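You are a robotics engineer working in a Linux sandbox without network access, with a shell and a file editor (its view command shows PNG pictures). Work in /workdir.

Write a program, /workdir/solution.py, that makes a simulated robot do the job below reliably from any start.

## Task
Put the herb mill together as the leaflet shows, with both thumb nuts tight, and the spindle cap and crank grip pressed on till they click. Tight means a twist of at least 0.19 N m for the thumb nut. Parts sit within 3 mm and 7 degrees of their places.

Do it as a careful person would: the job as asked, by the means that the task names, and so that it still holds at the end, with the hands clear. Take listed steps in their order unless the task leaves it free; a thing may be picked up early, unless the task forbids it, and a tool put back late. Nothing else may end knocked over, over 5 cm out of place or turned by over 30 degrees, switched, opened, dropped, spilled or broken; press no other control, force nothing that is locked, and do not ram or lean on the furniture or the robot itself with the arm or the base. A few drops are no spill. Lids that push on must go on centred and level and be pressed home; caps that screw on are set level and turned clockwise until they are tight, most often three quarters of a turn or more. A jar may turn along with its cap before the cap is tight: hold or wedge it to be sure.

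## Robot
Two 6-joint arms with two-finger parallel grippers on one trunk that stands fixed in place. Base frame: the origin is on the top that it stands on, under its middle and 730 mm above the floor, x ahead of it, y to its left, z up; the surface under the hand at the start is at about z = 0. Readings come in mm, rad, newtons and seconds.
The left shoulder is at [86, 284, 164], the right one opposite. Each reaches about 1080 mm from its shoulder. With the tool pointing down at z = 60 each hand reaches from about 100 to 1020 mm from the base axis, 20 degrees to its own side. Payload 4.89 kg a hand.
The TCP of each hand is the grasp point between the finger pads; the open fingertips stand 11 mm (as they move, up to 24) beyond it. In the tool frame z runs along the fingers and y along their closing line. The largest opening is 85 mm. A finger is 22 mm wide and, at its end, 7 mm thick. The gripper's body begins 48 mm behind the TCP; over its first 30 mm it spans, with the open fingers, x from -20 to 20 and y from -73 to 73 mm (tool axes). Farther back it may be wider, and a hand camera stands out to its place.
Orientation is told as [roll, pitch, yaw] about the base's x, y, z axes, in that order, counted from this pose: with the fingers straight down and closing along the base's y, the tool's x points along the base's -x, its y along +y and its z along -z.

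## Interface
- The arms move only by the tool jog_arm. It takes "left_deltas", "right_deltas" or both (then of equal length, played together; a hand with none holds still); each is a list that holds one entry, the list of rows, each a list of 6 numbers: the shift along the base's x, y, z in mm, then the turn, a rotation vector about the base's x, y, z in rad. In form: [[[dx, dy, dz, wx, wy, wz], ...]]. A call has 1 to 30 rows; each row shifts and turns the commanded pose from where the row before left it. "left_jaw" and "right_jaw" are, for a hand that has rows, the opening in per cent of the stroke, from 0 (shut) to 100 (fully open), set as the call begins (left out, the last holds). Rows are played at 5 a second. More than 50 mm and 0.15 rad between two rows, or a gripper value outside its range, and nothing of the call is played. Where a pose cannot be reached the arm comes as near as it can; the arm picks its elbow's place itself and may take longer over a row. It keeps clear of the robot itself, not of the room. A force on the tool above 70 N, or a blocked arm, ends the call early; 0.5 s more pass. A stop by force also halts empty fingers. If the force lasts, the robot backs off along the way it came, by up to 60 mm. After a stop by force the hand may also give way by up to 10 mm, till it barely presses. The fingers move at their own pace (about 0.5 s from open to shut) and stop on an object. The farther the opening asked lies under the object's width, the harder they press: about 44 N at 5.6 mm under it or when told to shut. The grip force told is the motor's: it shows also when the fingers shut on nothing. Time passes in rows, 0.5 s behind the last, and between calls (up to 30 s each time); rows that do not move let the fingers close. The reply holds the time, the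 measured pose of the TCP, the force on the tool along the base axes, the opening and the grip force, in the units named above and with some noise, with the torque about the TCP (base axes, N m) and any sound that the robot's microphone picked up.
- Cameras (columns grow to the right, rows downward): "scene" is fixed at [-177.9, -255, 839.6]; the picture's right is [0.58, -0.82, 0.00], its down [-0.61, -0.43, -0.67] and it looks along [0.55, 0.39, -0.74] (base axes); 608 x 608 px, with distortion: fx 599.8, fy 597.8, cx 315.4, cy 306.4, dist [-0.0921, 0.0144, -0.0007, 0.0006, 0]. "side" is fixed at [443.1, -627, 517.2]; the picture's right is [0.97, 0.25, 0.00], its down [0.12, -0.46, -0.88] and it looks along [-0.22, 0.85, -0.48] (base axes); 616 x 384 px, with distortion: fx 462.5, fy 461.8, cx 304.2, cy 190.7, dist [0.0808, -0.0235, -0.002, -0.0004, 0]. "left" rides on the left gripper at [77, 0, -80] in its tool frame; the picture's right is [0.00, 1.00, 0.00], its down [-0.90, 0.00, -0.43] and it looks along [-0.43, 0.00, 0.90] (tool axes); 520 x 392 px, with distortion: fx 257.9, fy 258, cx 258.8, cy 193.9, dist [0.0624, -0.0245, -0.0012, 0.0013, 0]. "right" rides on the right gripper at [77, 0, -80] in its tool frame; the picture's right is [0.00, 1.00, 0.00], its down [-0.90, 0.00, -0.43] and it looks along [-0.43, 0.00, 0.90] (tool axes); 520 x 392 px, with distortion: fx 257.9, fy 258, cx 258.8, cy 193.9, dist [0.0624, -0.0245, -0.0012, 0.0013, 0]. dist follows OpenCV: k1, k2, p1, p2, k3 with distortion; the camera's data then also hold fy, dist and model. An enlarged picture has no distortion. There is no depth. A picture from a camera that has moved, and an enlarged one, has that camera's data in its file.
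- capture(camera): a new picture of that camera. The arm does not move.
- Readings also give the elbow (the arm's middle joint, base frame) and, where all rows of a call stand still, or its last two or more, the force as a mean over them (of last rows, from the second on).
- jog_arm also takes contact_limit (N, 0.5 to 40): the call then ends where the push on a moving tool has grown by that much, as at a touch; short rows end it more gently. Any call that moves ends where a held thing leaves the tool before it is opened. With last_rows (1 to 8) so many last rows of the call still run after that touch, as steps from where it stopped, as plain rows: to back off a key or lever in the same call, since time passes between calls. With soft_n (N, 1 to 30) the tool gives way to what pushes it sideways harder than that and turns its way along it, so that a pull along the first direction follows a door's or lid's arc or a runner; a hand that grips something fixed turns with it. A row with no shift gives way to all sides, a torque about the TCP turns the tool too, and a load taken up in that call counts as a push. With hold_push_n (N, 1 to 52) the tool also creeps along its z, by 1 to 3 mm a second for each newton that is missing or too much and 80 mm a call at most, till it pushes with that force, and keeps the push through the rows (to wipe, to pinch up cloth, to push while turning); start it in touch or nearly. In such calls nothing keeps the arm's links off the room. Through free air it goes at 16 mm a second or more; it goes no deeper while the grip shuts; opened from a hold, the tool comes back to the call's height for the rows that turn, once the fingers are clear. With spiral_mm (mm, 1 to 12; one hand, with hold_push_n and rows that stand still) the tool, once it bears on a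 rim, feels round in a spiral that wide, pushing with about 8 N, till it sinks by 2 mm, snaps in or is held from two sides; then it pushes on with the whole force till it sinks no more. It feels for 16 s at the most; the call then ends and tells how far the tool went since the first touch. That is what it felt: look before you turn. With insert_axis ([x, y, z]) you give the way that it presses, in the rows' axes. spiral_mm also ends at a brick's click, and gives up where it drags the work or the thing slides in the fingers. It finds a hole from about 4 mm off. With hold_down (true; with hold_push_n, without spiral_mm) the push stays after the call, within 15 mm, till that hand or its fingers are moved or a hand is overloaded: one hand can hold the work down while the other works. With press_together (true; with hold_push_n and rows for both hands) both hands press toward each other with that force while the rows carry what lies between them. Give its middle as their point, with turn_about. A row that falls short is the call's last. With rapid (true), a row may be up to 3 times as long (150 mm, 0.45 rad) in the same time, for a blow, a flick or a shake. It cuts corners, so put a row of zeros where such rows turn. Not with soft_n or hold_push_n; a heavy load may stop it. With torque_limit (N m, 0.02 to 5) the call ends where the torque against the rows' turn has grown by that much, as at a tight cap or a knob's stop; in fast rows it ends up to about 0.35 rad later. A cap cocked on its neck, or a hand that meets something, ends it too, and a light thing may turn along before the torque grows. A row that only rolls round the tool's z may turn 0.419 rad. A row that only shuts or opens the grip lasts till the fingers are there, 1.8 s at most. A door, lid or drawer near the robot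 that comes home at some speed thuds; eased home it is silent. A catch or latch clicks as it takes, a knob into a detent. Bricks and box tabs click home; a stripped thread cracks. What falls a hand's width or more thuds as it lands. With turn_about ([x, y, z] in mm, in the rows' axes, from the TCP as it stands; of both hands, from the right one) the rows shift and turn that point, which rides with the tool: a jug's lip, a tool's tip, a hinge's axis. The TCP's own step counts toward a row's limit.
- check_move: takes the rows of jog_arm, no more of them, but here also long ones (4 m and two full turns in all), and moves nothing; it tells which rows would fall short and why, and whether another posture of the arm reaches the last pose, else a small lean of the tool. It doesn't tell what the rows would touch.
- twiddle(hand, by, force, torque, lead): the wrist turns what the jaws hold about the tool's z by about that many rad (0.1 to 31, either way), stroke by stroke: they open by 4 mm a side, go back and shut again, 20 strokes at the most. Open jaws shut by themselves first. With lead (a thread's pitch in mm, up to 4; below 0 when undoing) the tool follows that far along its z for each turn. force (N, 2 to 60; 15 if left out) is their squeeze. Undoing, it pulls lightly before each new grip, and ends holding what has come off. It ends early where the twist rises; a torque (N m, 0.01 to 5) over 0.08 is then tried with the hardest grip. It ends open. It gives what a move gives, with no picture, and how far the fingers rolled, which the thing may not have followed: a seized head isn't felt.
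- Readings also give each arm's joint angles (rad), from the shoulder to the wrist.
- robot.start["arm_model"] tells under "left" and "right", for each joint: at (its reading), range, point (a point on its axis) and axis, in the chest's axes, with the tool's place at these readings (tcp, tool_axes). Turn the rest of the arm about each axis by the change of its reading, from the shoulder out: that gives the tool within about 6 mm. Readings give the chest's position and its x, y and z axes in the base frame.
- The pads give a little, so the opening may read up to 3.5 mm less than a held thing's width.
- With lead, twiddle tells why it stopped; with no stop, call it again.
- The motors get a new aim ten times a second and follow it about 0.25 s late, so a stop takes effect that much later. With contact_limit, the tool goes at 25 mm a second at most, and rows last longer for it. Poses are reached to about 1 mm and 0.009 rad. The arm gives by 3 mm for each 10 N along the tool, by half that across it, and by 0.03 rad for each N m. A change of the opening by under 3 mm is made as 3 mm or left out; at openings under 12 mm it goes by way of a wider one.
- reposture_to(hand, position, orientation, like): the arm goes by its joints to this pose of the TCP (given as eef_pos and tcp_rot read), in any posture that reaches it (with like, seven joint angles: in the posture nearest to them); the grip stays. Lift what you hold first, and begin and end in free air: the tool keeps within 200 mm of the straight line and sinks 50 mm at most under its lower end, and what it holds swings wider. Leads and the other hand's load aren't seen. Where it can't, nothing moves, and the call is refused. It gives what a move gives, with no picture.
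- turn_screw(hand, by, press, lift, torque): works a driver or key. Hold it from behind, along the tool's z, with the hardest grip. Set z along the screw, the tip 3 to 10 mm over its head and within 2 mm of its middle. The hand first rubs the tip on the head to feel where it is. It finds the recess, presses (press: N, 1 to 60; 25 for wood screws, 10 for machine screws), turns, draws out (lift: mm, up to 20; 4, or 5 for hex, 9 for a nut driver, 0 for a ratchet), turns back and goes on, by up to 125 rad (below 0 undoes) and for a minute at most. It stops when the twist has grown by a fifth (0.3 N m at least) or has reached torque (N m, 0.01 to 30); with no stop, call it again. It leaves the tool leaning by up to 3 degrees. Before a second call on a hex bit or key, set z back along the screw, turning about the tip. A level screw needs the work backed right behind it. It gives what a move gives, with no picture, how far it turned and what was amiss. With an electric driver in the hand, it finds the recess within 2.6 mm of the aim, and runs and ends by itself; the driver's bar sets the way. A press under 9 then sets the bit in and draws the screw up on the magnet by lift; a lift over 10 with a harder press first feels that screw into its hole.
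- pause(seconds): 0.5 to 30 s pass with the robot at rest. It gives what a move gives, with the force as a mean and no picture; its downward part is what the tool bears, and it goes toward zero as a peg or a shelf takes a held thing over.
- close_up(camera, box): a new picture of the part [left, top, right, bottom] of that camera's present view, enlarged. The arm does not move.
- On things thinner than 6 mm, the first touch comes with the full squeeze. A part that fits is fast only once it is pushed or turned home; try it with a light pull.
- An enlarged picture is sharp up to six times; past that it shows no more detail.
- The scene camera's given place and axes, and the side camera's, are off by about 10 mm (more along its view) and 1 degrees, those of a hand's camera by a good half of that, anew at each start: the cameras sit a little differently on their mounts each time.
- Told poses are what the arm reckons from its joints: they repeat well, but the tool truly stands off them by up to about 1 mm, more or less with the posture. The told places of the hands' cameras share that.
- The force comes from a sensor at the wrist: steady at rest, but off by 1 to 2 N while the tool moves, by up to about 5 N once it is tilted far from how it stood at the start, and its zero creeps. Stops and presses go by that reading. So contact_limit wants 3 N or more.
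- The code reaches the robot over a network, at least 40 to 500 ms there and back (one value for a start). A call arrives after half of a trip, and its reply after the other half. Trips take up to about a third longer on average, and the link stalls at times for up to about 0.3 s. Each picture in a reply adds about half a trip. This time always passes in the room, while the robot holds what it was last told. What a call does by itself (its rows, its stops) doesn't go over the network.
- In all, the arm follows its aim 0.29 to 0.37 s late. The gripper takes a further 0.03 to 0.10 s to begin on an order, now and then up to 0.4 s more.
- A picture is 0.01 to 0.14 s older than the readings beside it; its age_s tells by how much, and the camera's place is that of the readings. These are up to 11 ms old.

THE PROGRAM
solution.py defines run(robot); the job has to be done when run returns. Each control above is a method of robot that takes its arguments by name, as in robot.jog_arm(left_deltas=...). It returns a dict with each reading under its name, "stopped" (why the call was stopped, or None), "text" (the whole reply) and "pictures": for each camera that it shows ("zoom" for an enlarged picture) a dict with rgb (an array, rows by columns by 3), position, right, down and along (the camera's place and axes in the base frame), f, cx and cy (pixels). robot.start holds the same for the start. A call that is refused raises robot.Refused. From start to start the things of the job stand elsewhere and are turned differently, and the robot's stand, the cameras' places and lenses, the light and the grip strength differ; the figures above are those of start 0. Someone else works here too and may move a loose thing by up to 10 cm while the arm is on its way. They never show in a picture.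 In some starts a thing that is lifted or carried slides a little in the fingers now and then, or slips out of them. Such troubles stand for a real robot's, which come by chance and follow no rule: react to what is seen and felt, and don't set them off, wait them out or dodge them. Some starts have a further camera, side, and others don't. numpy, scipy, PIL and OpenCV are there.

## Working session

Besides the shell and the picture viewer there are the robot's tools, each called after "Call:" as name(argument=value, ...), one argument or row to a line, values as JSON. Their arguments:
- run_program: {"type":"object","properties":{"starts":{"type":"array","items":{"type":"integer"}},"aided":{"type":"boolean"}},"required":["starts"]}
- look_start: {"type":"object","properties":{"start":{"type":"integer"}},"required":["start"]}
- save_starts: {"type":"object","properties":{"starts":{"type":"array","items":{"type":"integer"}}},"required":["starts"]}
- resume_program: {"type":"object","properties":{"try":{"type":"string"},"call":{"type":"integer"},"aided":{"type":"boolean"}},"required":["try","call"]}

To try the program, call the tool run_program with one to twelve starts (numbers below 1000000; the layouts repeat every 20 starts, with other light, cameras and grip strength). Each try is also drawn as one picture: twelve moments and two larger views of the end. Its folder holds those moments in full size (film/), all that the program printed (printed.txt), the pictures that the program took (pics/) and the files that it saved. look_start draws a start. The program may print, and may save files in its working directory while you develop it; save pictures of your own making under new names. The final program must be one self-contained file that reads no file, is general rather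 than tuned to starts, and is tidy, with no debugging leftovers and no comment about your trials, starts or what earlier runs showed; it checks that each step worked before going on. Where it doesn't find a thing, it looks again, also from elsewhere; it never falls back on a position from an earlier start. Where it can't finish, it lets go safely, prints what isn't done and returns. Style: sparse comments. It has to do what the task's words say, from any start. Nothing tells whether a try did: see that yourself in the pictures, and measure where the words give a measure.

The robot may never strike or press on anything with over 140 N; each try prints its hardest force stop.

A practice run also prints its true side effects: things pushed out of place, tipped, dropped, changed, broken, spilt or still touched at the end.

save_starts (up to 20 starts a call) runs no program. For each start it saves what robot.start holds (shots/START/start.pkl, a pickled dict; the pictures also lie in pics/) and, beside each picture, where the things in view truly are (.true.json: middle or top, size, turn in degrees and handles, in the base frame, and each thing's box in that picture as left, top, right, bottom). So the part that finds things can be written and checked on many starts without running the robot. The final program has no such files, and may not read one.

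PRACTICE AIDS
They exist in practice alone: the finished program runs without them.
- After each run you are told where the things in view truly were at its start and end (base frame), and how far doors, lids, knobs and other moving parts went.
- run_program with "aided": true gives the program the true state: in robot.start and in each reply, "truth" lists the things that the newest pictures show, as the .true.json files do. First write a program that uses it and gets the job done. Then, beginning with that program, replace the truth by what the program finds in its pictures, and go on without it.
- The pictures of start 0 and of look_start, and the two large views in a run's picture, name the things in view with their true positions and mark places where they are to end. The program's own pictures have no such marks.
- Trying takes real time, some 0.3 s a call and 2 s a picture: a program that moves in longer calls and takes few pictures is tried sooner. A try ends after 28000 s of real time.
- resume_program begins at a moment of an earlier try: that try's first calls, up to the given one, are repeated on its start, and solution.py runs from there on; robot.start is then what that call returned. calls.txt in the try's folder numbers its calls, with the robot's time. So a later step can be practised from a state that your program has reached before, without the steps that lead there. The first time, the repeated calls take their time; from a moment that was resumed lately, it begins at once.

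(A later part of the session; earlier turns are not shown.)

```bash
cd /workdir && cat src/f_survey* src/g_bench*
```

```text
# ---------------------------------------------------------------- finding things

SYMMETRY = {"housing": 360, "stand": 90, "spindle": 90, "drawer": 360, "hopper": 180, "crank": 360, "packet": 180,
            "cone": 30}


class Look(NamedTuple):
    rim: float      # height of the clearest rim
    period: int     # turn after which that rim repeats; 0 if it is round
    count: int
    sure: float     # match that leaves no doubt in a view of the whole table
    least: float    # match that a close view must reach
    falls: tuple = ()  # tilts at which it may come to rest after a fall


LOOKS = {
    "housing": Look(66, 180, 1, 0.55, 0.5),
    "hopper": Look(42, 180, 1, 0.55, 0.5),
    "ring": Look(30, 0, 1, 0.7, 0.55, (90,)),
    "crank": Look(11.9, 0, 1, 0.74, 0.55),
    "drawer": Look(31, 180, 1, 0.71, 0.55),
    "stand": Look(30, 90, 1, 0.69, 0.5),
    "packet": Look(20, 180, 3, 0.86, 0.86),
    "nut": Look(22, 0, 2, 0.74, 0.45, (90, 180)),
    "cone": Look(20, 0, 1, 0.72, 0.5, (90, 120, 180)),
    "cap": Look(12, 0, 1, 0.76, 0.5, (90, 180)),
    "spring": Look(10.5, 0, 1, 0.8, 0.45, (90,)),
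    "grip": Look(29, 0, 1, 0.65, 0.4, (90, 76)),
    "spindle": Look(4, 180, 1, 1.0, 0.7, (90,)),
}


def is_convincing(thing, quality):
    return quality > LOOKS[thing.kind].least * (1 if thing.upright else 0.8)


def overhead(view, height, low, high):
    """The picture as a map (1 mm a pixel) of the level plane at that height, and where the map is valid."""
    lens = np.array([[view.focal, 0, view.centre[0]], [0, view.focal, view.centre[1]], [0, 0, 1]])
    warp = lens @ (inv(view.pose) @ shift(*low, height))[:3, [0, 1, 3]]
    size, flags = tuple(np.subtract(high, low).astype(int)), cv2.INTER_LINEAR | cv2.WARP_INVERSE_MAP
    return (cv2.warpPerspective(view.image, warp, size, flags=flags, borderMode=cv2.BORDER_REPLICATE),
            cv2.warpPerspective(view.clear, warp, size, flags=flags) > 0.9)


def table_ends(view):
    """How far the wooden top is seen to reach, ahead and to the left."""
    image, valid = overhead(view, 0.0, (0, 0), (1000, 1000))
    warmth = np.clip(100 * np.log((image[..., 0] + 6) / (image[..., 2] + 6)) + 50, 0, 255).astype(np.uint8)
    level = cv2.threshold(warmth[valid], 0, 255, cv2.THRESH_OTSU)[0]
    wood = cv2.morphologyEx((valid & (warmth > level)).astype(np.uint8), cv2.MORPH_OPEN, np.ones((17, 17)))
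    _, labels, sizes, _ = cv2.connectedComponentsWithStats(wood)
    ys, xs = np.nonzero(labels == 1 + np.argmax(sizes[1:, cv2.CC_STAT_AREA]))
    return float(np.sort(xs)[-400]), float(np.sort(ys)[-1000])


def find_leaflet(views, far_wall):
    shape = leaflet_shape()
    fits = [locate(shape, views, flat(far_wall - 200, y), [70, 90, 0, 0, 0, 10], [70, 90, 8, 0, 1, 10])
            for y in (-80, 80, 240)]
    pose, quality = max(fits, key=lambda fit: fit[1])
    return flat(*pose[:2, 3], yaw_of(pose)), quality


def edge_map(views, height, low, high):
    """The views' edges laid on one level plane; only edges at that height coincide."""
    sums = np.zeros((*np.subtract(high, low).astype(int)[::-1], 3), np.float32)
    for view in views:
        image, valid = overhead(view, height, low, high)
        x, y, width, depth = cv2.boundingRect(valid.astype(np.uint8))
        part = np.s_[y:y + depth, x:x + width]
        if min(width, depth) > 3:
            sums[part] += np.dstack([edge_field(image[part], view.grain)[0], valid[part]]) * valid[part][..., None]
    return cv2.GaussianBlur(sums[..., :2] / np.maximum(sums[..., 2:], 1), (0, 0), 0.8)


def template(kind):
    """The edges that show best from above, about their middle, and the thing's pose that goes with them."""
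    height, period, shape = *LOOKS[kind][:2], SHAPES[kind]
    if kind == "spindle":
        sides = Shape().line((-54, -4, 4), (54, -4, 4)).line((-54, 4, 4), (54, 4, 4))
        return sides.points, sides.tangents, shape.grounded(turn(90, EY))
    if not period:
        shape = turned([], [(radius, z) for radius, z, x in shape.rims if not x], 1.2)
    rim = np.abs(shape.points[:, 2] - height) < 0.25
    points = shape.points[rim]
    rest = shift(*-np.round((points.min(0) + points.max(0))[:2] / 2))
    return apply(rest, points), shape.tangents[rim], rest


def sightings(kind, views, low, high):
    """Places and poses at which this kind of thing seems to show, the likeliest first."""
    height, period, points, tangents, rest = *LOOKS[kind][:2], *template(kind)
    cell = 2 if period else 1
    field = cv2.resize(edge_map(views, height, low, high), None, fx=1 / cell, fy=1 / cell, interpolation=cv2.INTER_AREA)
    half, best, yaws = int(norm(points[:, :2]).max() / cell) + 2, 0.0, 0
    for yaw in range(0, period or 1, 4):
        at, along = np.rint(apply(turn(yaw), points) / cell).astype(int) + half, apply(turn(yaw), tangents)
        kernel = np.zeros((2, 2 * half + 1, 2 * half + 1), np.float32)
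        kernel[:, at[:, 1], at[:, 0]] = along[:, 1] ** 2 - along[:, 0] ** 2, -2 * along[:, 0] * along[:, 1]
        score = sum(cv2.filter2D(field[..., k], -1, kernel[k], borderType=cv2.BORDER_CONSTANT) for k in (0, 1))
        best, yaws = np.maximum(best, score), np.where(score > best, yaw, yaws)
    rows, columns = np.nonzero((best > 0) & (best >= cv2.dilate(best, np.ones((15, 15)))))
    for index in np.argsort(-best[rows, columns])[:300]:
        place, yaw = np.add(low, (cell * columns[index], cell * rows[index])), yaws[rows[index], columns[index]]
        yield place, [flat(*place, yaw + more) @ rest for more in range(0, SYMMETRY.get(kind, 1), 180)]


def candidates(kind, views, low, high, is_free):
    """Fits (pose, quality) of the kind in free places of the table, the best first."""
    fits, spans = [], [6, 6, 0, 0, 0, 4] if LOOKS[kind].period else [3, 3, 0, 0, 0, min(SYMMETRY.get(kind, 0) / 2, 100)]
    for place, guesses in sightings(kind, views, low, high):
        near = [view for view in views if view.inside(view.pixels((*place, 10)), -120)]
        if near and is_free(place):
            fits.append(max((locate(SHAPES[kind], near, pose, spans) for pose in guesses), key=lambda fit: fit[1]))
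        if len(fits) == LOOKS[kind].count + 3:
            break
    return sorted(fits, key=lambda fit: -fit[1])


def fallen_fits(thing, view):
    """Fits of the thing where it is, in each of the ways in which it can come to rest."""
    place, fits, kind = thing.middle[:2], [], thing.kind
    ahead = np.degrees(np.arctan2(thing.pose[1, 2], thing.pose[0, 2]))
    headings = ahead + (np.arange(-75, 90, 30) if kind in ("spring", "ring") else np.arange(0, 360, 30))
    for tilt in (0,) * (kind != "spindle") + LOOKS[kind].falls:
        for yaw in headings if tilt % 180 else (0,):
            guess = flat(*place, yaw) @ thing.shape.grounded(turn(tilt, EY)) if tilt else flat(*place)
            shape, swing = seen_as(kind, guess), 15 * (tilt % 180 > 0 or kind == "cone")
            pose, quality = locate(shape, [view], guess, [8, 8, 0, 0, 0, swing], axes=flat(*place))
            in_sight = len(view.edges(shape, pose)[0]) / len(shape.outline(apply(inv(pose), view.pose[:3, 3]))[0])
            fits.append((pose, quality * min(in_sight + 0.15, 1)))
    return fits


# ---------------------------------------------------------------- finding, picking and moving parts

ANY_YAW, ACROSS, ALONG = range(0, 360, 15), (90, 270), (0, 180)
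PITCHES = (0, 8, -8, 15, -15, 25, -25, 35, -35, 45, -45, 55, -55)


class Grip(NamedTuple):
    point: tuple    # where the fingertips end, in the part's frame
    width: float
    yaws: tuple     # the hand's yaws in that frame
    lean: int = 55  # the largest pitch of the hand
    slide: int = 0  # how far the fingertips go beyond that point as the hand leans, to keep off a side wall
    sink: int = 0   # how far they go below it


# The first grip of a kind is the one to fit it with; the others serve to bring it into the open.
GRIPS = {
    "housing": [Grip((0, 0, 61.5), 18, (0, 30, 150, 180, 210, 330), 25)],
    "drawer": [Grip((0, 20, 10), 55.4, ACROSS, 0), Grip((0, 40, 10), 55.4, ACROSS), Grip((0, 66, 10), 55.4, ACROSS),
               Grip((0, 77.3, 18), 3.5, ALONG, slide=11)],
    "spindle": [Grip((0, 0, 68), 8, ANY_YAW, 35)],
    "spring": [Grip((0, 0, 2), 14.8, ANY_YAW)],
    "cone": [Grip((0, 0, 2), 31.3, ANY_YAW)],
    "ring": [Grip((0, 0, 16), 50, ANY_YAW)],
    "hopper": [Grip((0, 0, 20), 60, ANY_YAW)],
    "nut": [Grip((0, 0, 4), 24.7, ANY_YAW)],
    "crank": [Grip((0, 0, 2), 21.5, ALONG), Grip((35, 0, 1), 13.6, ALONG), Grip((PIN_X, 0, 6.5), 6, ANY_YAW)],
    "cap": [Grip((0, 0, 3), 20, ANY_YAW)],
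    "grip": [Grip((0, 0, 10), 26, ANY_YAW)],
}
BELLIES = {"spindle": 70, "spring": 10.5, "cone": 10.5, "ring": 15, "nut": 15, "cap": 10.5, "grip": 20}


class Pick(NamedTuple):
    grip: Grip
    pose: np.ndarray
    hover: np.ndarray
    opening: float


def grips_of(part):
    """The part's grips; one that has fallen over is taken across its widest place, or else by its ends."""
    if part.upright:
        return GRIPS[part.kind]
    belly, length, tilt = (0, 0, BELLIES[part.kind]), part.shape.height, tilt_of(part.pose)
    heading = np.degrees(np.arctan2(part.pose[1, 2], part.pose[0, 2])) - yaw_of(part.pose)
    sink = min(6, apply(part.pose, belly)[2] - 1)
    grips = [Grip(belly, GRIPS[part.kind][0].width, (heading, heading + 180) if tilt < 150 else ANY_YAW, sink=sink)]
    if part.kind in ("nut", "cap", "grip", "ring") and tilt < 150:
        grips.append(Grip((0, 0, length / 2), length, (heading + 90, heading - 90), sink=sink))
    return grips


def grip_pose(part_pose, grip, yaw, pitch=0.0):
    tips, yaw = apply(part_pose, grip.point) - grip.sink * EZ, yaw_of(part_pose) + yaw
    point = tips + 6 * EZ - grip.slide * np.sin(np.radians(pitch)) * turn(yaw)[:3, 0]
    pose = tool_pose(point, yaw, pitch) @ shift(z=6 - fingertip(grip.width))
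    dip = tips[2] - 0.5 - lowest(placed(pose, hand_balls(grip.width)))
    return raised(pose, max(dip - (tips[2] > 8) * 5, 0) if pitch else 0)


def swung(part, tool, swing):
    """How the part comes to rest if the leaning tool that holds it swings over by that angle."""
    return part.shape.grounded(turn(swing, unit(np.cross(EZ, tool[:3, 2]))) @ part.pose)


class Bench:
    """The table with its loose parts, and the left hand that works there; the right one stands aside."""

    def __init__(self, robot):
        self.robot, self.room, self.reserved, self.vacated = robot, Room(), [], None
        self.hand, self.idle = Hand(robot, "left", self.room), Hand(robot, "right", self.room)
        self.hand.other, self.idle.other = self.idle, self.hand
        self.things = [Thing(kind, np.eye(4), False) for kind in LOOKS for _ in range(LOOKS[kind].count)]
        self.room.things = self.things
        self.housing, self.stand, self.spindle, self.crank = (
            self.all(kind)[0] for kind in ("housing", "stand", "spindle", "crank"))

    def all(self, kind):
        return [thing for thing in self.things if thing.kind == kind]

    def measure_room(self):
        room, hands = self.room, (self.hand, self.idle)
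        for _ in range(3):
            clear = min(hand.calibrate() for hand in hands) > 0.6
            views = [hand.view((0, 0, *PICTURE)) for hand in hands]
            room.far_wall, room.left_wall = table_ends(views[0])
            room.leaflet, quality = find_leaflet(views, room.far_wall)
            if clear and quality > 0.35:
                return self.idle.travel([tool_pose(self.idle.arm.shoulder + (x, -60, 90), 0) for x in (330, 400)])
            for hand in hands:
                hand.move(shift(-30, 0, 30) @ hand.aim, still=2)
        raise Failed("the cameras do not show the room clearly")

    def overview(self, x, y, height):
        hand = self.hand
        hand.travel([hand.camera_at((x + dx, y + dy, height), yaw, pitch) for dx, dy in ((0, 0), (40, -40), (-60, 0))
                     for pitch in (25, 0) for yaw in (-90, -45, 90, 45, 0, -135, 135)], STROKE)
        hand.play([hand.aim] * 2)
        return hand.panorama()

    def survey(self):
        """Looks over the table from high above."""
        ys = np.linspace(self.room.left_wall - 210, -170, 4)
        self.identify_all([view for y in ys for view in self.overview(330, y, 390)])

    def sweep(self, yaw):
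        """Goes over the table piece by piece."""
        views, offsets = [], np.array(list(product(range(-120, 121, 40), repeat=2)))
        for middle in product((110, 330, 550), np.linspace(-150, self.room.left_wall - 140, 4)):
            points = np.array([(*place, 0) for place in offsets + middle if self.is_free(place)])
            if len(points) > 2:
                with suppress(NoWay):
                    self.hand.go_and_see(points, 280, yaw=yaw)
                    views += self.hand.panorama()
        self.identify_all(views)

    def identify_all(self, views):
        corners = (-20, self.room.left_wall - 870), (self.room.far_wall, self.room.left_wall)
        for closely, thing in product((False, True), self.things):
            if not thing.known and not (closely and thing.kind == "packet"):
                self.identify(thing, views, *corners, closely)

    def is_free(self, place):
        probe = string((*place, 6), (*place, 18), 4, 2)
        bases = min(norm(place - hand.arm.base) for hand in (self.hand, self.idle))
        fitted = [thing for thing in self.things if thing.fitted]
        return min(self.room.fixed_gaps(probe[None])[0], self.room.thing_gaps(probe, fitted), bases - 95) > 0

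    def identify(self, thing, views, low, high, closely=True):
        """Takes the best sighting of the thing if it is beyond doubt, or else looks closely at the likely ones."""
        best, likely, enough = (0.0, thing.pose), *((0.2, 0.55) if thing.strayed else (0.3, 0.65))
        for pose, quality in candidates(thing.kind, views, low, high, self.is_free)[:4]:
            thing.pose = pose
            if quality > LOOKS[thing.kind].sure and not best[0]:
                best = 1.0, thing.pose
            elif closely and quality > likely and best[0] < enough:
                with suppress(NoWay):
                    best = max(best, (self.inspect(thing, wary=True), thing.pose), key=lambda fit: fit[0])
        thing.pose = best[1]
        thing.known = is_convincing(thing, best[0])
        if thing.known:
            for view in views:
                view.blockers.append((thing.pose, thing.shape))
            if thing is self.stand and not (self.spindle.fitted or self.spindle.strayed):
                self.spindle.pose, self.spindle.known = raised(thing.pose, SPINDLE_IN_STAND), True

    def inspect(self, thing, yaw=None, wary=False):
        """Looks at the thing from close above and corrects its pose; returns the match."""
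        doubtful = thing.strayed and LOOKS[thing.kind].falls and not (thing.upright and thing.pose[2, 3] > 2)
        points = around(thing.shape, thing.pose, 14 if doubtful else 8)
        thing.known = True
        self.hand.go_and_see(points, 110 + np.ptp(points[:, :2], axis=0).max() / 2, yaw=yaw)
        view = self.hand.look(points, skip=(thing,))
        swing = {"cone": 15, "spindle": 45}.get(thing.kind, 6 * (thing.kind in SYMMETRY))
        fits = fallen_fits(thing, view) if doubtful else [locate(thing.shape, [view], thing.pose, [6, 6, 0, 0, 0, swing])]
        thing.pose, quality = max(fits, key=lambda fit: fit[1])
        if wary and not LOOKS[thing.kind].period:
            for kind in {"nut", "cap", "cone"} - {thing.kind}:
                spans = [3, 3, 0, 0, 0, SYMMETRY.get(kind, 0) / 2]
                if locate(SHAPES[kind], [view], flat(*thing.middle[:2]), spans)[1] > quality:
                    return 0.0
        return quality

    def see(self, thing, yaw=None):
        thing.known = thing.known and is_convincing(thing, self.inspect(thing, yaw))
        return thing.known

    def search(self, thing, yaw=None):
        """Measures where the thing is; if it has gone, looks first nearby and then everywhere."""
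        last = thing.middle[:2].round()
        if thing is self.spindle and (thing.upright or not thing.known):
            if not thing.known or thing.pose[2, 3] < 20:
                self.find(self.stand, yaw)
                thing.pose, thing.known = raised(self.stand.pose, SPINDLE_IN_STAND), True
            if not thing.strayed:
                return
        if self.see(thing, yaw):
            return
        thing.strayed = True
        with suppress(NoWay):
            self.identify(thing, self.overview(*last, 300), last - 190, last + 190)
        for heading in (90, -90):
            if self.see(thing, yaw):
                return
            self.sweep(heading)
        if not self.see(thing, yaw):
            raise Lost(f"the {thing.kind} is nowhere to be seen")

    def find(self, thing, yaw=None):
        """Measures where the thing stands, after standing it up again if it has fallen over."""
        for _ in range(4):
            self.search(thing, yaw)
            if thing.upright or thing is self.spindle:
                thing.strayed = not thing.upright
                return
            self.stand_up(thing)
        raise Failed(f"the {thing.kind} does not stay upright")

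    def rightings(self, part, swing):
        """The ways to take a fallen part from which a swing of the hand by that angle brings it more upright."""
        return self.picks(part, grips_of(part), (55, -35, 45, -45) if swing else PITCHES,
                          lambda pick: tilt_of(swung(part, pick.pose, swing)) < tilt_of(part.pose) - swing + 5)

    def stand_up(self, part):
        """Takes the part with the hand leaning one way and sets it down with the hand leaning the other way.

        Where there is no room for that, it is only brought into the open."""
        def leads_out(pick):
            spots = self.spots(part, inv(pick.pose) @ part.pose, pick.grip.width, swung(part, pick.pose, swing))
            return next(spots, None) is not None

        def leads_on(spot):
            trial = Thing(part.kind, spot)
            with self.room.supposing([thing for thing in self.things if thing is not part]):
                return trial.upright or next(self.rightings(trial, min(tilt_of(spot), 90)), None)

        for swing in (min(tilt_of(part.pose), 90), 0):
            with suppress(NoWay):
                self.take(part, filter(leads_out, self.rightings(part, swing)))
                break
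        else:
            raise NoWay(f"there is no way to grip the fallen {part.kind}")
        rest = swung(part, self.hand.pose, swing)
        self.hand.rise(25)
        self.set_down(leads_on, rest)

    def picks(self, part, grips, pitches, accept=None):
        """The ways to take the part that have room, the easiest first."""
        hand, found, top = self.hand, [], apply(part.pose, part.shape.points)[:, 2].max()
        for grip, pitch, spare in product(grips, pitches, (16, 9)):
            if abs(pitch) > grip.lean:
                continue
            opening = min(grip.width + (8 if part is self.housing else spare), STROKE)
            poses = np.array([grip_pose(part.pose, grip, yaw, pitch) for yaw in grip.yaws])
            above = 12 + (0 if part is self.housing else top - apply(part.pose, grip.point)[2] + grip.sink)
            slack = np.min([hand.slack(raised(poses, height), opening, skip=(part,), margin=3)
                            for height in (0, above, max(above, 45))], 0)
            for pose, room in zip(poses, slack):
                effort = abs(pitch) / 2.5 + abs(wrap(yaw_of(pose @ FLIP) - hand.yaw)) / 40 + 3 * grips.index(grip)
                if room > 0:
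                    found.append((effort - min(room, 15) - spare / 2, Pick(grip, pose, raised(pose, above), opening)))
        picks = (pick for _, pick in sorted(found, key=lambda entry: entry[0]))
        return filter(accept, picks) if accept else picks

    def take(self, part, picks):
        """Grips the part in the first of these ways that the arm can get to."""
        hand = self.hand
        for pick in islice(picks, 25):
            path = hand.way_to(pick.hover, pick.opening, [pick.pose])
            if path:
                break
        else:
            raise NoWay(f"there is no way to grip the {part.kind}")
        hand.follow(path, pick.opening)
        view = hand.look(around(part.shape, part.pose, 5), skip=(part,))
        if locate(seen_as(part.kind, part.pose), [view], part.pose, [3, 3, 0, 0, 0, 2 * (part.kind in SYMMETRY)])[1] < 0.25:
            part.known = False
            raise Failed(f"the {part.kind} is no longer where it was")
        if hand.move(pick.pose, 6.0, contact_limit=7) and norm((hand.pose - pick.pose)[:3, 3]) > 2:
            raise Failed(f"the fingers met something on their way to the {part.kind}")
        hand.settle(pick.pose)
        hand.set_opening(0)
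        if not max(pick.grip.width - 4, 1) < hand.opening < pick.grip.width + 2.5:
            hand.set_opening(pick.opening)
            raise Failed(f"the fingers did not close on the {part.kind}")
        hand.grasp = inv(hand.pose) @ part.pose
        hand.grasp[1, 3] -= apply(hand.grasp, pick.grip.point)[1]
        hand.load, hand.grip, self.vacated = part, pick.grip, part.pose

    def lift(self, part, picks):
        self.take(part, picks)
        self.hand.rise(40)
        self.check_hold()

    def check_hold(self):
        """Measures how the load sits in the fingers; one that hangs askew is set down to be taken afresh."""
        hand, part = self.hand, self.hand.load
        view = hand.look(around(part.shape, part.pose, 7), skip=(part,))
        guess = part.pose
        axes = flat(*apply(guess, hand.grip.point)[:2], yaw_of(hand.pose @ FLIP), apply(guess, hand.grip.point)[2] + 6)
        play = 1.5 * (part.kind not in ("spindle", "spring"))
        swing = 1.5 * (part.kind in SYMMETRY and part.kind != "drawer")
        sag = 14 * (part.kind in ("drawer", "crank"))
        pose, quality = locate(part.shape, [view], guess, [play, 0, 0, 0, 0, swing],
                               [play, play / 2, 0.4, 0, 0, swing], axes)
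        slid, better = locate(part.shape, [view], raised(guess, -10), [sag / 14, 0, 13, 0, sag, 0],
                              [play / 3, play / 3, 13, 0, sag, swing], axes)
        if better > quality + 0.1:
            pose, quality = slid, better
        hand.grasp, part.pose = inv(hand.pose) @ pose, pose
        if part is not self.spindle and (quality < 0.25 or tilt_of(part.pose) > (7 if part is self.crank else 2.5)):
            self.set_down()
            raise Failed(f"the {part.kind} has shifted in the fingers")

    def spots(self, part, grasp, opening, rest=np.eye(4)):
        """Free places of the table, out of the way of the work, where the hand can let go of the part; best first."""
        room = self.room
        spots = np.array([flat(x, y, yaw) for x in range(170, 550, 30) for y in range(-160, 430, 30)
                          for yaw in range(0, 360, 45)]) @ rest
        with room.supposing(room.things + self.reserved):
            balls = placed(spots, part.shape.balls[::3])
            clear = np.minimum(room.thing_gaps(balls, (part,)), room.fixed_gaps(balls))
        effort = 0.04 * (norm(spots[:, :2, 3] - (340, 110)) + norm(spots[:, :2, 3] - part.pose[:2, 3]))
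        effort += [abs(wrap(yaw_of(spot) - yaw_of(part.pose))) / 40 for spot in spots]
        order = np.argsort(effort - np.minimum(clear, 55))
        order = order[clear[order] > 15]
        for first in range(0, len(order), 100):
            batch = spots[order[first:first + 100]]
            slack = [self.hand.slack(raised(batch, height) @ inv(grasp), opening + 12, (part, grasp), margin=7)
                     for height in (0, 70)]
            yield from batch[np.min(slack, 0) > 3]

    def set_down(self, accept=lambda spot: True, rest=None):
        """Puts the load on a free spot, or else where it came from."""
        hand, part = self.hand, self.hand.load
        if rest is None:
            rest = np.eye(4) if tilt_of(self.vacated) < 20 else part.shape.grounded(self.vacated)
        spots = [] if part is self.spindle else list(self.spots(part, hand.grasp, hand.opening, rest))
        spots = [*islice(filter(accept, spots), 10), *spots[:56:2], self.vacated]
        spot = spots[hand.travel([raised(spot, 32) @ inv(hand.grasp) for spot in spots])]
        hand.move(raised(spot, -3) @ inv(hand.grasp), 3.0, contact_limit=4)
        hand.let_go()
        part.pose = shift(*(part.pose - spot)[:2, 3]) @ spot
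        hand.rise(30)
```

```bash
cd /workdir && sed -n 1,290p src/h_job*
```

```text
# ---------------------------------------------------------------- the assembly

SPINDLE_FOOT = 48.0
SPINDLE_TOP = SPINDLE_FOOT + SPINDLE_LENGTH
CRANK_Z, CRANK_PLAY = SPINDLE_FOOT + SPINDLE_SHOULDER, 4.0
NUT_HOLD, NUT_CLEAR, NUT_PITCH, NUT_TURNS = 127.5, 31.0, 1.0, 9
NUT_SNUG, NUT_TIGHT, NUT_AMPLE = 0.14, 0.22, 0.31
PINCH_Z, PINCH_RUN, PINCH_WIDE, PINCH_NARROW, PINCH_HOME = 152.0, 36.0, 50.0, 43.0, 36.8


class Seat(NamedTuple):
    place: tuple    # in the housing's frame
    top: float      # height of what the part goes over or into
    guided: float   # height of the part's foot from which on the spindle is inside it; 0 if it never is
    free: float     # how far above its place the part may stop and still count as put on


SEATS = {
    "drawer": Seat((0, FRONT_Y, FLOOR_Z), 0, 0, 0),
    "spindle": Seat((0, 0, SPINDLE_FOOT), BUSH_TOP, 0, 4),
    "spring": Seat((0, 0, BUSH_TOP), SPINDLE_TOP, 130, 2),
    "cone": Seat((0, 0, 78), SPINDLE_TOP, 130, 2),
    "ring": Seat((0, 0, 60), SPINDLE_TOP, 0, 2),
    "hopper": Seat((0, 0, 90.1), SPINDLE_TOP, 114, 2),
    "nut": Seat((STUD_X, 0, 93.8), STUD_TOP, 0, 8.4),
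    "crank": Seat((0, 0, CRANK_Z), SPINDLE_TOP, 147, 2),
    "grip": Seat((PIN_X, 0, CRANK_Z + 2), CRANK_Z + PIN_TOP, 0, 5),
    "cap": Seat((0, 0, CRANK_Z + 12), SPINDLE_TOP, 0, 6),
}
DRAWER_WAY, KNOB = [(-95, 22), (-87, 2), (-48, 2)], 26.0
# Places of the TCP in the housing's frame, yaws to try there, and how many of them must be free.
WORK = [(0, 0, 220, ANY_YAW[::2], 8), (0, 0, 110, ANY_YAW[::2], 8), (-STUD_X, 0, 175, ANY_YAW[::2], 6),
        (STUD_X, 0, 175, ANY_YAW[::2], 6), (PIN_X, 0, 210, ANY_YAW[::2], 6), (0, -120, 100, ACROSS, 1),
        (0, -130, 44, ACROSS, 1)]


class Assembly(Bench):
    def place_of(self, part, housing=None):
        """Where the part belongs, going by the things that it sits on."""
        housing = self.housing.pose if housing is None else housing
        x, y, z = SEATS[part.kind].place
        if part.kind == "nut" and self.all("nut").index(part):
            x = -x
        place = housing @ shift(x, y, z)
        if part.kind == "grip" and self.crank.fitted:
            place[:2, 3] = apply(self.crank.pose, (PIN_X, 0, PIN_TOP))[:2]
        elif part.kind in ("crank", "cap") and self.spindle.fitted:
            place[:2, 3] = apply(self.spindle.pose, (0, 0, SPINDLE_LENGTH))[:2]
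        return level(place)

    def seatings(self, part, grasp, opening, housing=None):
        """The ways in that have room, the easiest first; each is a list of tool poses."""
        hand, seat, place = self.hand, SEATS[part.kind], self.place_of(part, housing)
        ground, entry, twist = place[2, 3] - seat.place[2], place, 0.0
        if seat.guided and self.spindle.fitted:
            twist = wrap(yaw_of(inv(place) @ self.spindle.pose), 90) * (part is self.crank)
            entry = flat(*apply(self.spindle.pose, (0, 0, SPINDLE_LENGTH))[:2], yaw_of(place) + twist, place[2, 3])
        if part.kind == "drawer":
            stages = [place @ shift(0, y, z) for y, z in DRAWER_WAY]
        else:
            stages = [(entry, seat.top + 6)]
            if seat.guided:
                stages += [(entry, seat.guided), (place @ turn(-np.sign(twist) * CRANK_PLAY), seat.guided - 6)]
            stages = [raised(pose, height - seat.place[2]) for pose, height in stages] + [place]
        ways = np.array([np.array(stages) @ turn(yaw) @ inv(grasp)
                         for yaw in range(0, 360, SYMMETRY.get(part.kind, 15))])
        if seat.top == SPINDLE_TOP:
            ways[..., 2, 3] = np.maximum(ways[..., 2, 3], ground + SPINDLE_TOP + 1.5 - PALM)
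        slack = np.minimum(hand.slack(ways[:, 0], opening, (part, grasp), margin=2),
                           hand.slack(ways[:, -1], opening + 12, skip=(part, self.spindle), margin=0))
        effort = [abs(wrap(yaw_of(way[0] @ FLIP) - hand.yaw)) / 30 for way in ways] - np.minimum(slack, 12)
        return [ways[index] for index in np.argsort(effort) if slack[index] > 0]

    def fitting_picks(self, part):
        """The ways to take the part from which it can go straight into its place."""
        return self.picks(part, grips_of(part)[:1], PITCHES if part is self.spindle else (0,),
                          lambda pick: self.seatings(part, inv(pick.pose) @ part.pose, pick.grip.width))

    def is_handy(self, part, pose):
        """Whether the part, standing at the pose, is out of the way and can be taken beside the growing mill."""
        trial, others = Thing(part.kind, pose), [thing for thing in self.room.things if thing is not part]
        mill = self.reserved[0]
        with self.room.supposing(self.reserved[:-1] if part.kind == "drawer" else self.reserved):
            if self.room.thing_gaps(placed(pose, part.shape.balls)) < 5:
                return False
        with self.room.supposing(others + [mill] * (part.kind != "drawer")):
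            picks = list(islice(self.picks(trial, GRIPS[part.kind][:1], (0,)), 4))
        if part.kind in ("drawer", "crank"):
            with self.room.supposing(self.all("stand") + [self.spindle] * (part.kind == "drawer")):
                picks = [pick for pick in picks
                         if self.seatings(part, inv(pick.pose) @ pose, pick.grip.width, mill.pose)]
        return bool(picks)

    def bring_out(self, part):
        def leads_out(pick):
            return next(self.spots(part, inv(pick.pose) @ part.pose, pick.grip.width), None) is not None

        self.lift(part, self.picks(part, GRIPS[part.kind], PITCHES, leads_out))
        self.set_down(lambda spot: self.is_handy(part, spot))

    def fetch(self, part):
        first = next(self.fitting_picks(part), None) if part.known else None
        self.find(part, first and yaw_of(first.pose @ FLIP))
        try:
            self.lift(part, self.fitting_picks(part))
        except NoWay:
            if part is self.spindle:
                raise
            self.bring_out(part)
            self.find(part)
            self.lift(part, self.fitting_picks(part))

    def standing(self):
        """The things that cannot be moved out of the way."""
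        return [thing for thing in self.things if thing.kind in ("stand", "spindle", "packet")]

    def is_open(self, thing, spare):
        balls = placed(thing.pose, thing.shape.balls[::5])
        with self.room.supposing(self.standing()):
            return min(self.room.fixed_gaps(balls), self.room.thing_gaps(balls)) > spare

    def is_workable(self, site, spare=0.0):
        """Whether the hand would get at every place of the mill, with room to spare, if the housing stood there."""
        hand, room, fixed = self.hand, self.room, self.standing()
        places = apply(site, [work[:3] for work in WORK[:-2]])
        if norm(places[:, :2] - hand.arm.base).min() < 245 + spare or not self.is_open(Thing("mill", site), 3 + spare):
            return False
        with room.supposing(fixed):
            for x, y, z, yaws, needed in WORK:
                poses = [site @ tool_pose((x, y, z), yaw) for yaw in yaws]
                if np.sum(hand.slack(poses, 50, margin=2) > spare) < needed:
                    return False
        with room.supposing(fixed + [Thing("housing", site)]):
            drawer, grip = Thing("drawer", np.eye(4)), GRIPS["drawer"][0]
            return (any(self.seatings(drawer, inv(grip_pose(np.eye(4), grip, yaw)), grip.width, site)
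                        for yaw in grip.yaws)
                    and next(self.picks(self.spindle, GRIPS["spindle"], PITCHES), None) is not None)

    def track(self, site):
        """The housing at places along the way from where it stands to the site."""
        way = (site - level(self.housing.pose))[:3, 3]
        return [Thing("housing", shift(*-way * share) @ site) for share in np.linspace(0, 1, int(norm(way) / 25) + 2)]

    def choose_site(self):
        """Where the housing stands, if that will do, or else the nearest good place for it."""
        here, best = level(self.housing.pose), None
        if self.is_workable(here):
            return here
        for move in sorted(product(range(-300, 301, 12), repeat=2), key=norm):
            site = shift(*move) @ here
            if best is not None and norm((site - here)[:2, 3]) > norm((best - here)[:2, 3]) + 100:
                break
            if self.is_workable(site, 6.0) and all(self.is_open(thing, 3.0) for thing in self.track(site)[:-1]):
                best = site if best is None else best
                with self.room.supposing(self.standing()):
                    if len(self.pinches(site @ shift(PIN_X))) > 3:
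                        return site
        if best is None:
            raise Failed("there is no room to work round the housing")
        return best

    def clear_site(self):
        """Moves aside the parts that are in the way or hard to get at, and shifts the housing if it must."""
        if self.hand.load:
            self.set_down()
        if not self.stand.known:
            self.find(self.stand)
        self.find(self.housing)
        self.measure_mill()
        site = self.choose_site()
        stays = np.allclose(site, level(self.housing.pose))
        self.reserved = [Thing("mill", site), *([] if stays else self.track(site)), Thing("way", site)]
        for part in self.room.things:
            if part.kind in SEATS and part is not self.spindle:
                if not part.known:
                    self.find(part)
                for _ in range(2):
                    if not self.hand.load and not self.is_handy(part, part.pose):
                        self.find(part)
                        with suppress(NoWay):
                            self.bring_out(part)
        if self.hand.load or stays:
            return not self.hand.load
        for thing in self.track(site):
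            if self.room.thing_gaps(placed(thing.pose, thing.shape.balls[::5]), (self.housing,)) < 0:
                raise Failed("a part stands in the housing's way")
        self.slide_housing(site)
        return self.is_workable(level(self.housing.pose)) and self.clear_site()

    def slide_housing(self, site):
        hand, housing = self.hand, self.housing
        self.find(housing)
        self.take(housing, self.picks(housing, GRIPS["housing"], PITCHES, lambda pick: hand.slack(
            [site @ inv(housing.pose) @ pick.pose], pick.opening, skip=(housing,), margin=3)[0] > 0))
        hand.move(site @ inv(hand.grasp), 3.0, still=2, contact_limit=25)
        hand.let_go(8)
        housing.pose = flat(*housing.pose[:2, 3], yaw_of(housing.pose))
        hand.rise(50)
        self.find(housing)

    def measure_mill(self):
        """Measures the housing, and the spindle's top or the crank on it, from straight above."""
        hand, housing, spindle, crank = self.hand, self.housing, self.spindle, self.crank
        for _ in range(2):
            points = apply(housing.pose, np.r_[CORNERS * (72, 42, 0) + (0, 0, 66), [(0, 0, SPINDLE_TOP)]])
            hand.go_and_see(points, 120)
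            view = hand.look(around(housing.shape, housing.pose, 3), skip=(housing,))
            pose, quality = locate(housing.shape, [view], housing.pose, [5, 5, 0, 0, 0, 3])
            before = housing.pose
            if quality > LOOKS["housing"].least:
                housing.pose = pose
            else:
                housing.known = False
                self.find(housing)
            for part in self.room.things:
                if part.fitted:
                    part.pose = housing.pose @ inv(before) @ part.pose
            if quality > LOOKS["housing"].least:
                break
        if spindle.fitted and not crank.fitted:
            guess = housing.pose @ shift(z=SPINDLE_FOOT) @ turn(wrap(yaw_of(inv(housing.pose) @ spindle.pose), 90))
            view = hand.look(apply(guess, CORNERS * 9 + (0, 0, SPINDLE_LENGTH)), skip=(spindle,))
            pose, quality = locate(spindle.shape, [view], guess, [0, 0, 0, 2.5, 2.5, 45], [0.2, 0.2, 0.3, 3, 3, 45])
            if quality < 0.45:
                raise Failed("the spindle's top is not where it should be")
            spindle.pose = pose
        if crank.fitted:
            before, view = crank.pose, hand.look(around(crank.shape, crank.pose, 15), skip=(crank,))
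            pose, quality = locate(crank.shape, [view], before, [1, 1, 0, 0, 0, 25], [0.5, 0.5, 0, 0, 0, 25])
            if quality > 0.4:
                for part in (crank, *self.all("grip")):
                    part.pose = pose @ inv(before) @ part.pose if part.fitted else part.pose

    def is_seated(self, part):
        """Looks for the part at its place, from aside and from above, and measures the mill anew."""
        hand, drawer = self.hand, part.kind == "drawer"
        place = self.place_of(part)
        part.pose, part.known, part.fitted = place, True, False
        points = around(part.shape, place, 8)
        points = points[apply(inv(place), points)[:, 1] < 10] if drawer else points[points[:, 2] > 60]
        hand.go_and_see(points, 140, 0.45, yaw_of(place) + 90 if drawer else None, 4.0 if drawer else 1.0)
        views = [hand.look(points, skip=(part,))]
        self.measure_mill()
        views.append(hand.look(points, skip=(part,)))
        place, swing = self.place_of(part), {"spindle": 45, "crank": 20, "cone": 15, "hopper": 2}.get(part.kind, 0)
        spans = [1.5, 3, 0, 0, 0, 1] if drawer else [2, 2, 2.5, 0, 5 * (part is self.crank), swing]
        pose, quality = locate(part.shape, views, place, spans, np.add(spans, (0, 0, 0.3, 0.7, 0.7, 0)))
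        spans = [2, 25, 0, 0, 0, 2] if drawer else [2.5, 2.5, 30, 0, 0, swing]
        other, better = locate(part.shape, views, place @ (shift(y=-24) if drawer else shift(z=29)), spans,
                               np.add(spans, (0, 0, 0.3, 3, 3, 0)))
        if better > quality + 0.1:
            pose, quality = other, better
        part.pose, part.known = pose, quality > 0.3
        off = inv(place) @ pose
        off[2, 3] = max(off[2, 3], off[2, 3] / 2)
        play = 2.0 * (part.kind in ("crank", "grip"))
        part.fitted = bool(part.known and norm(off[:3, 3]) < 2.8 + play and tilt_of(off) < 4.5 + play)
        return part.fitted

    def is_on_mill(self, part):
        off = (inv(self.place_of(part)) @ part.pose)[:3, 3]
        if part is self.hand.load or not part.known:
            return False
        return abs(off[0]) < 4 and (-50 < off[1] < 4 if part.kind == "drawer" else abs(off[1]) < 4 and off[2] > -4)

    def check_mill(self):
        """Makes sure, from where the hand is, that the housing still stands where it was measured."""
        hand, housing = self.hand, self.housing
        view = hand.look(around(housing.shape, housing.pose, 3), skip=(housing,))
        if len(view.edges(housing.shape, housing.pose)[0]) > 60:
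            pose, quality = locate(housing.shape, [view], housing.pose, [4, 4, 0, 0, 0, 2])
            if quality < 0.5 or norm((pose - housing.pose)[:2, 3]) > 2.5:
                hand.rise(20)
                self.measure_mill()
                raise Failed("the mill has been moved")

    def approach(self, part):
        """Carries the part to where its way in begins, and returns that way."""
        hand = self.hand
        if hand.load is not part:
            self.fetch(part)
        starts = [way[0] for way in self.seatings(part, hand.grasp, hand.opening)]
        start = starts[hand.travel(starts)]
        self.check_hold()
        self.check_mill()
        ways = self.seatings(part, hand.grasp, hand.opening)
        if not ways:
            raise NoWay(f"there is no room to put the {part.kind} on")
        return min(ways, key=lambda way: np.abs(way[0] - start).sum())
```

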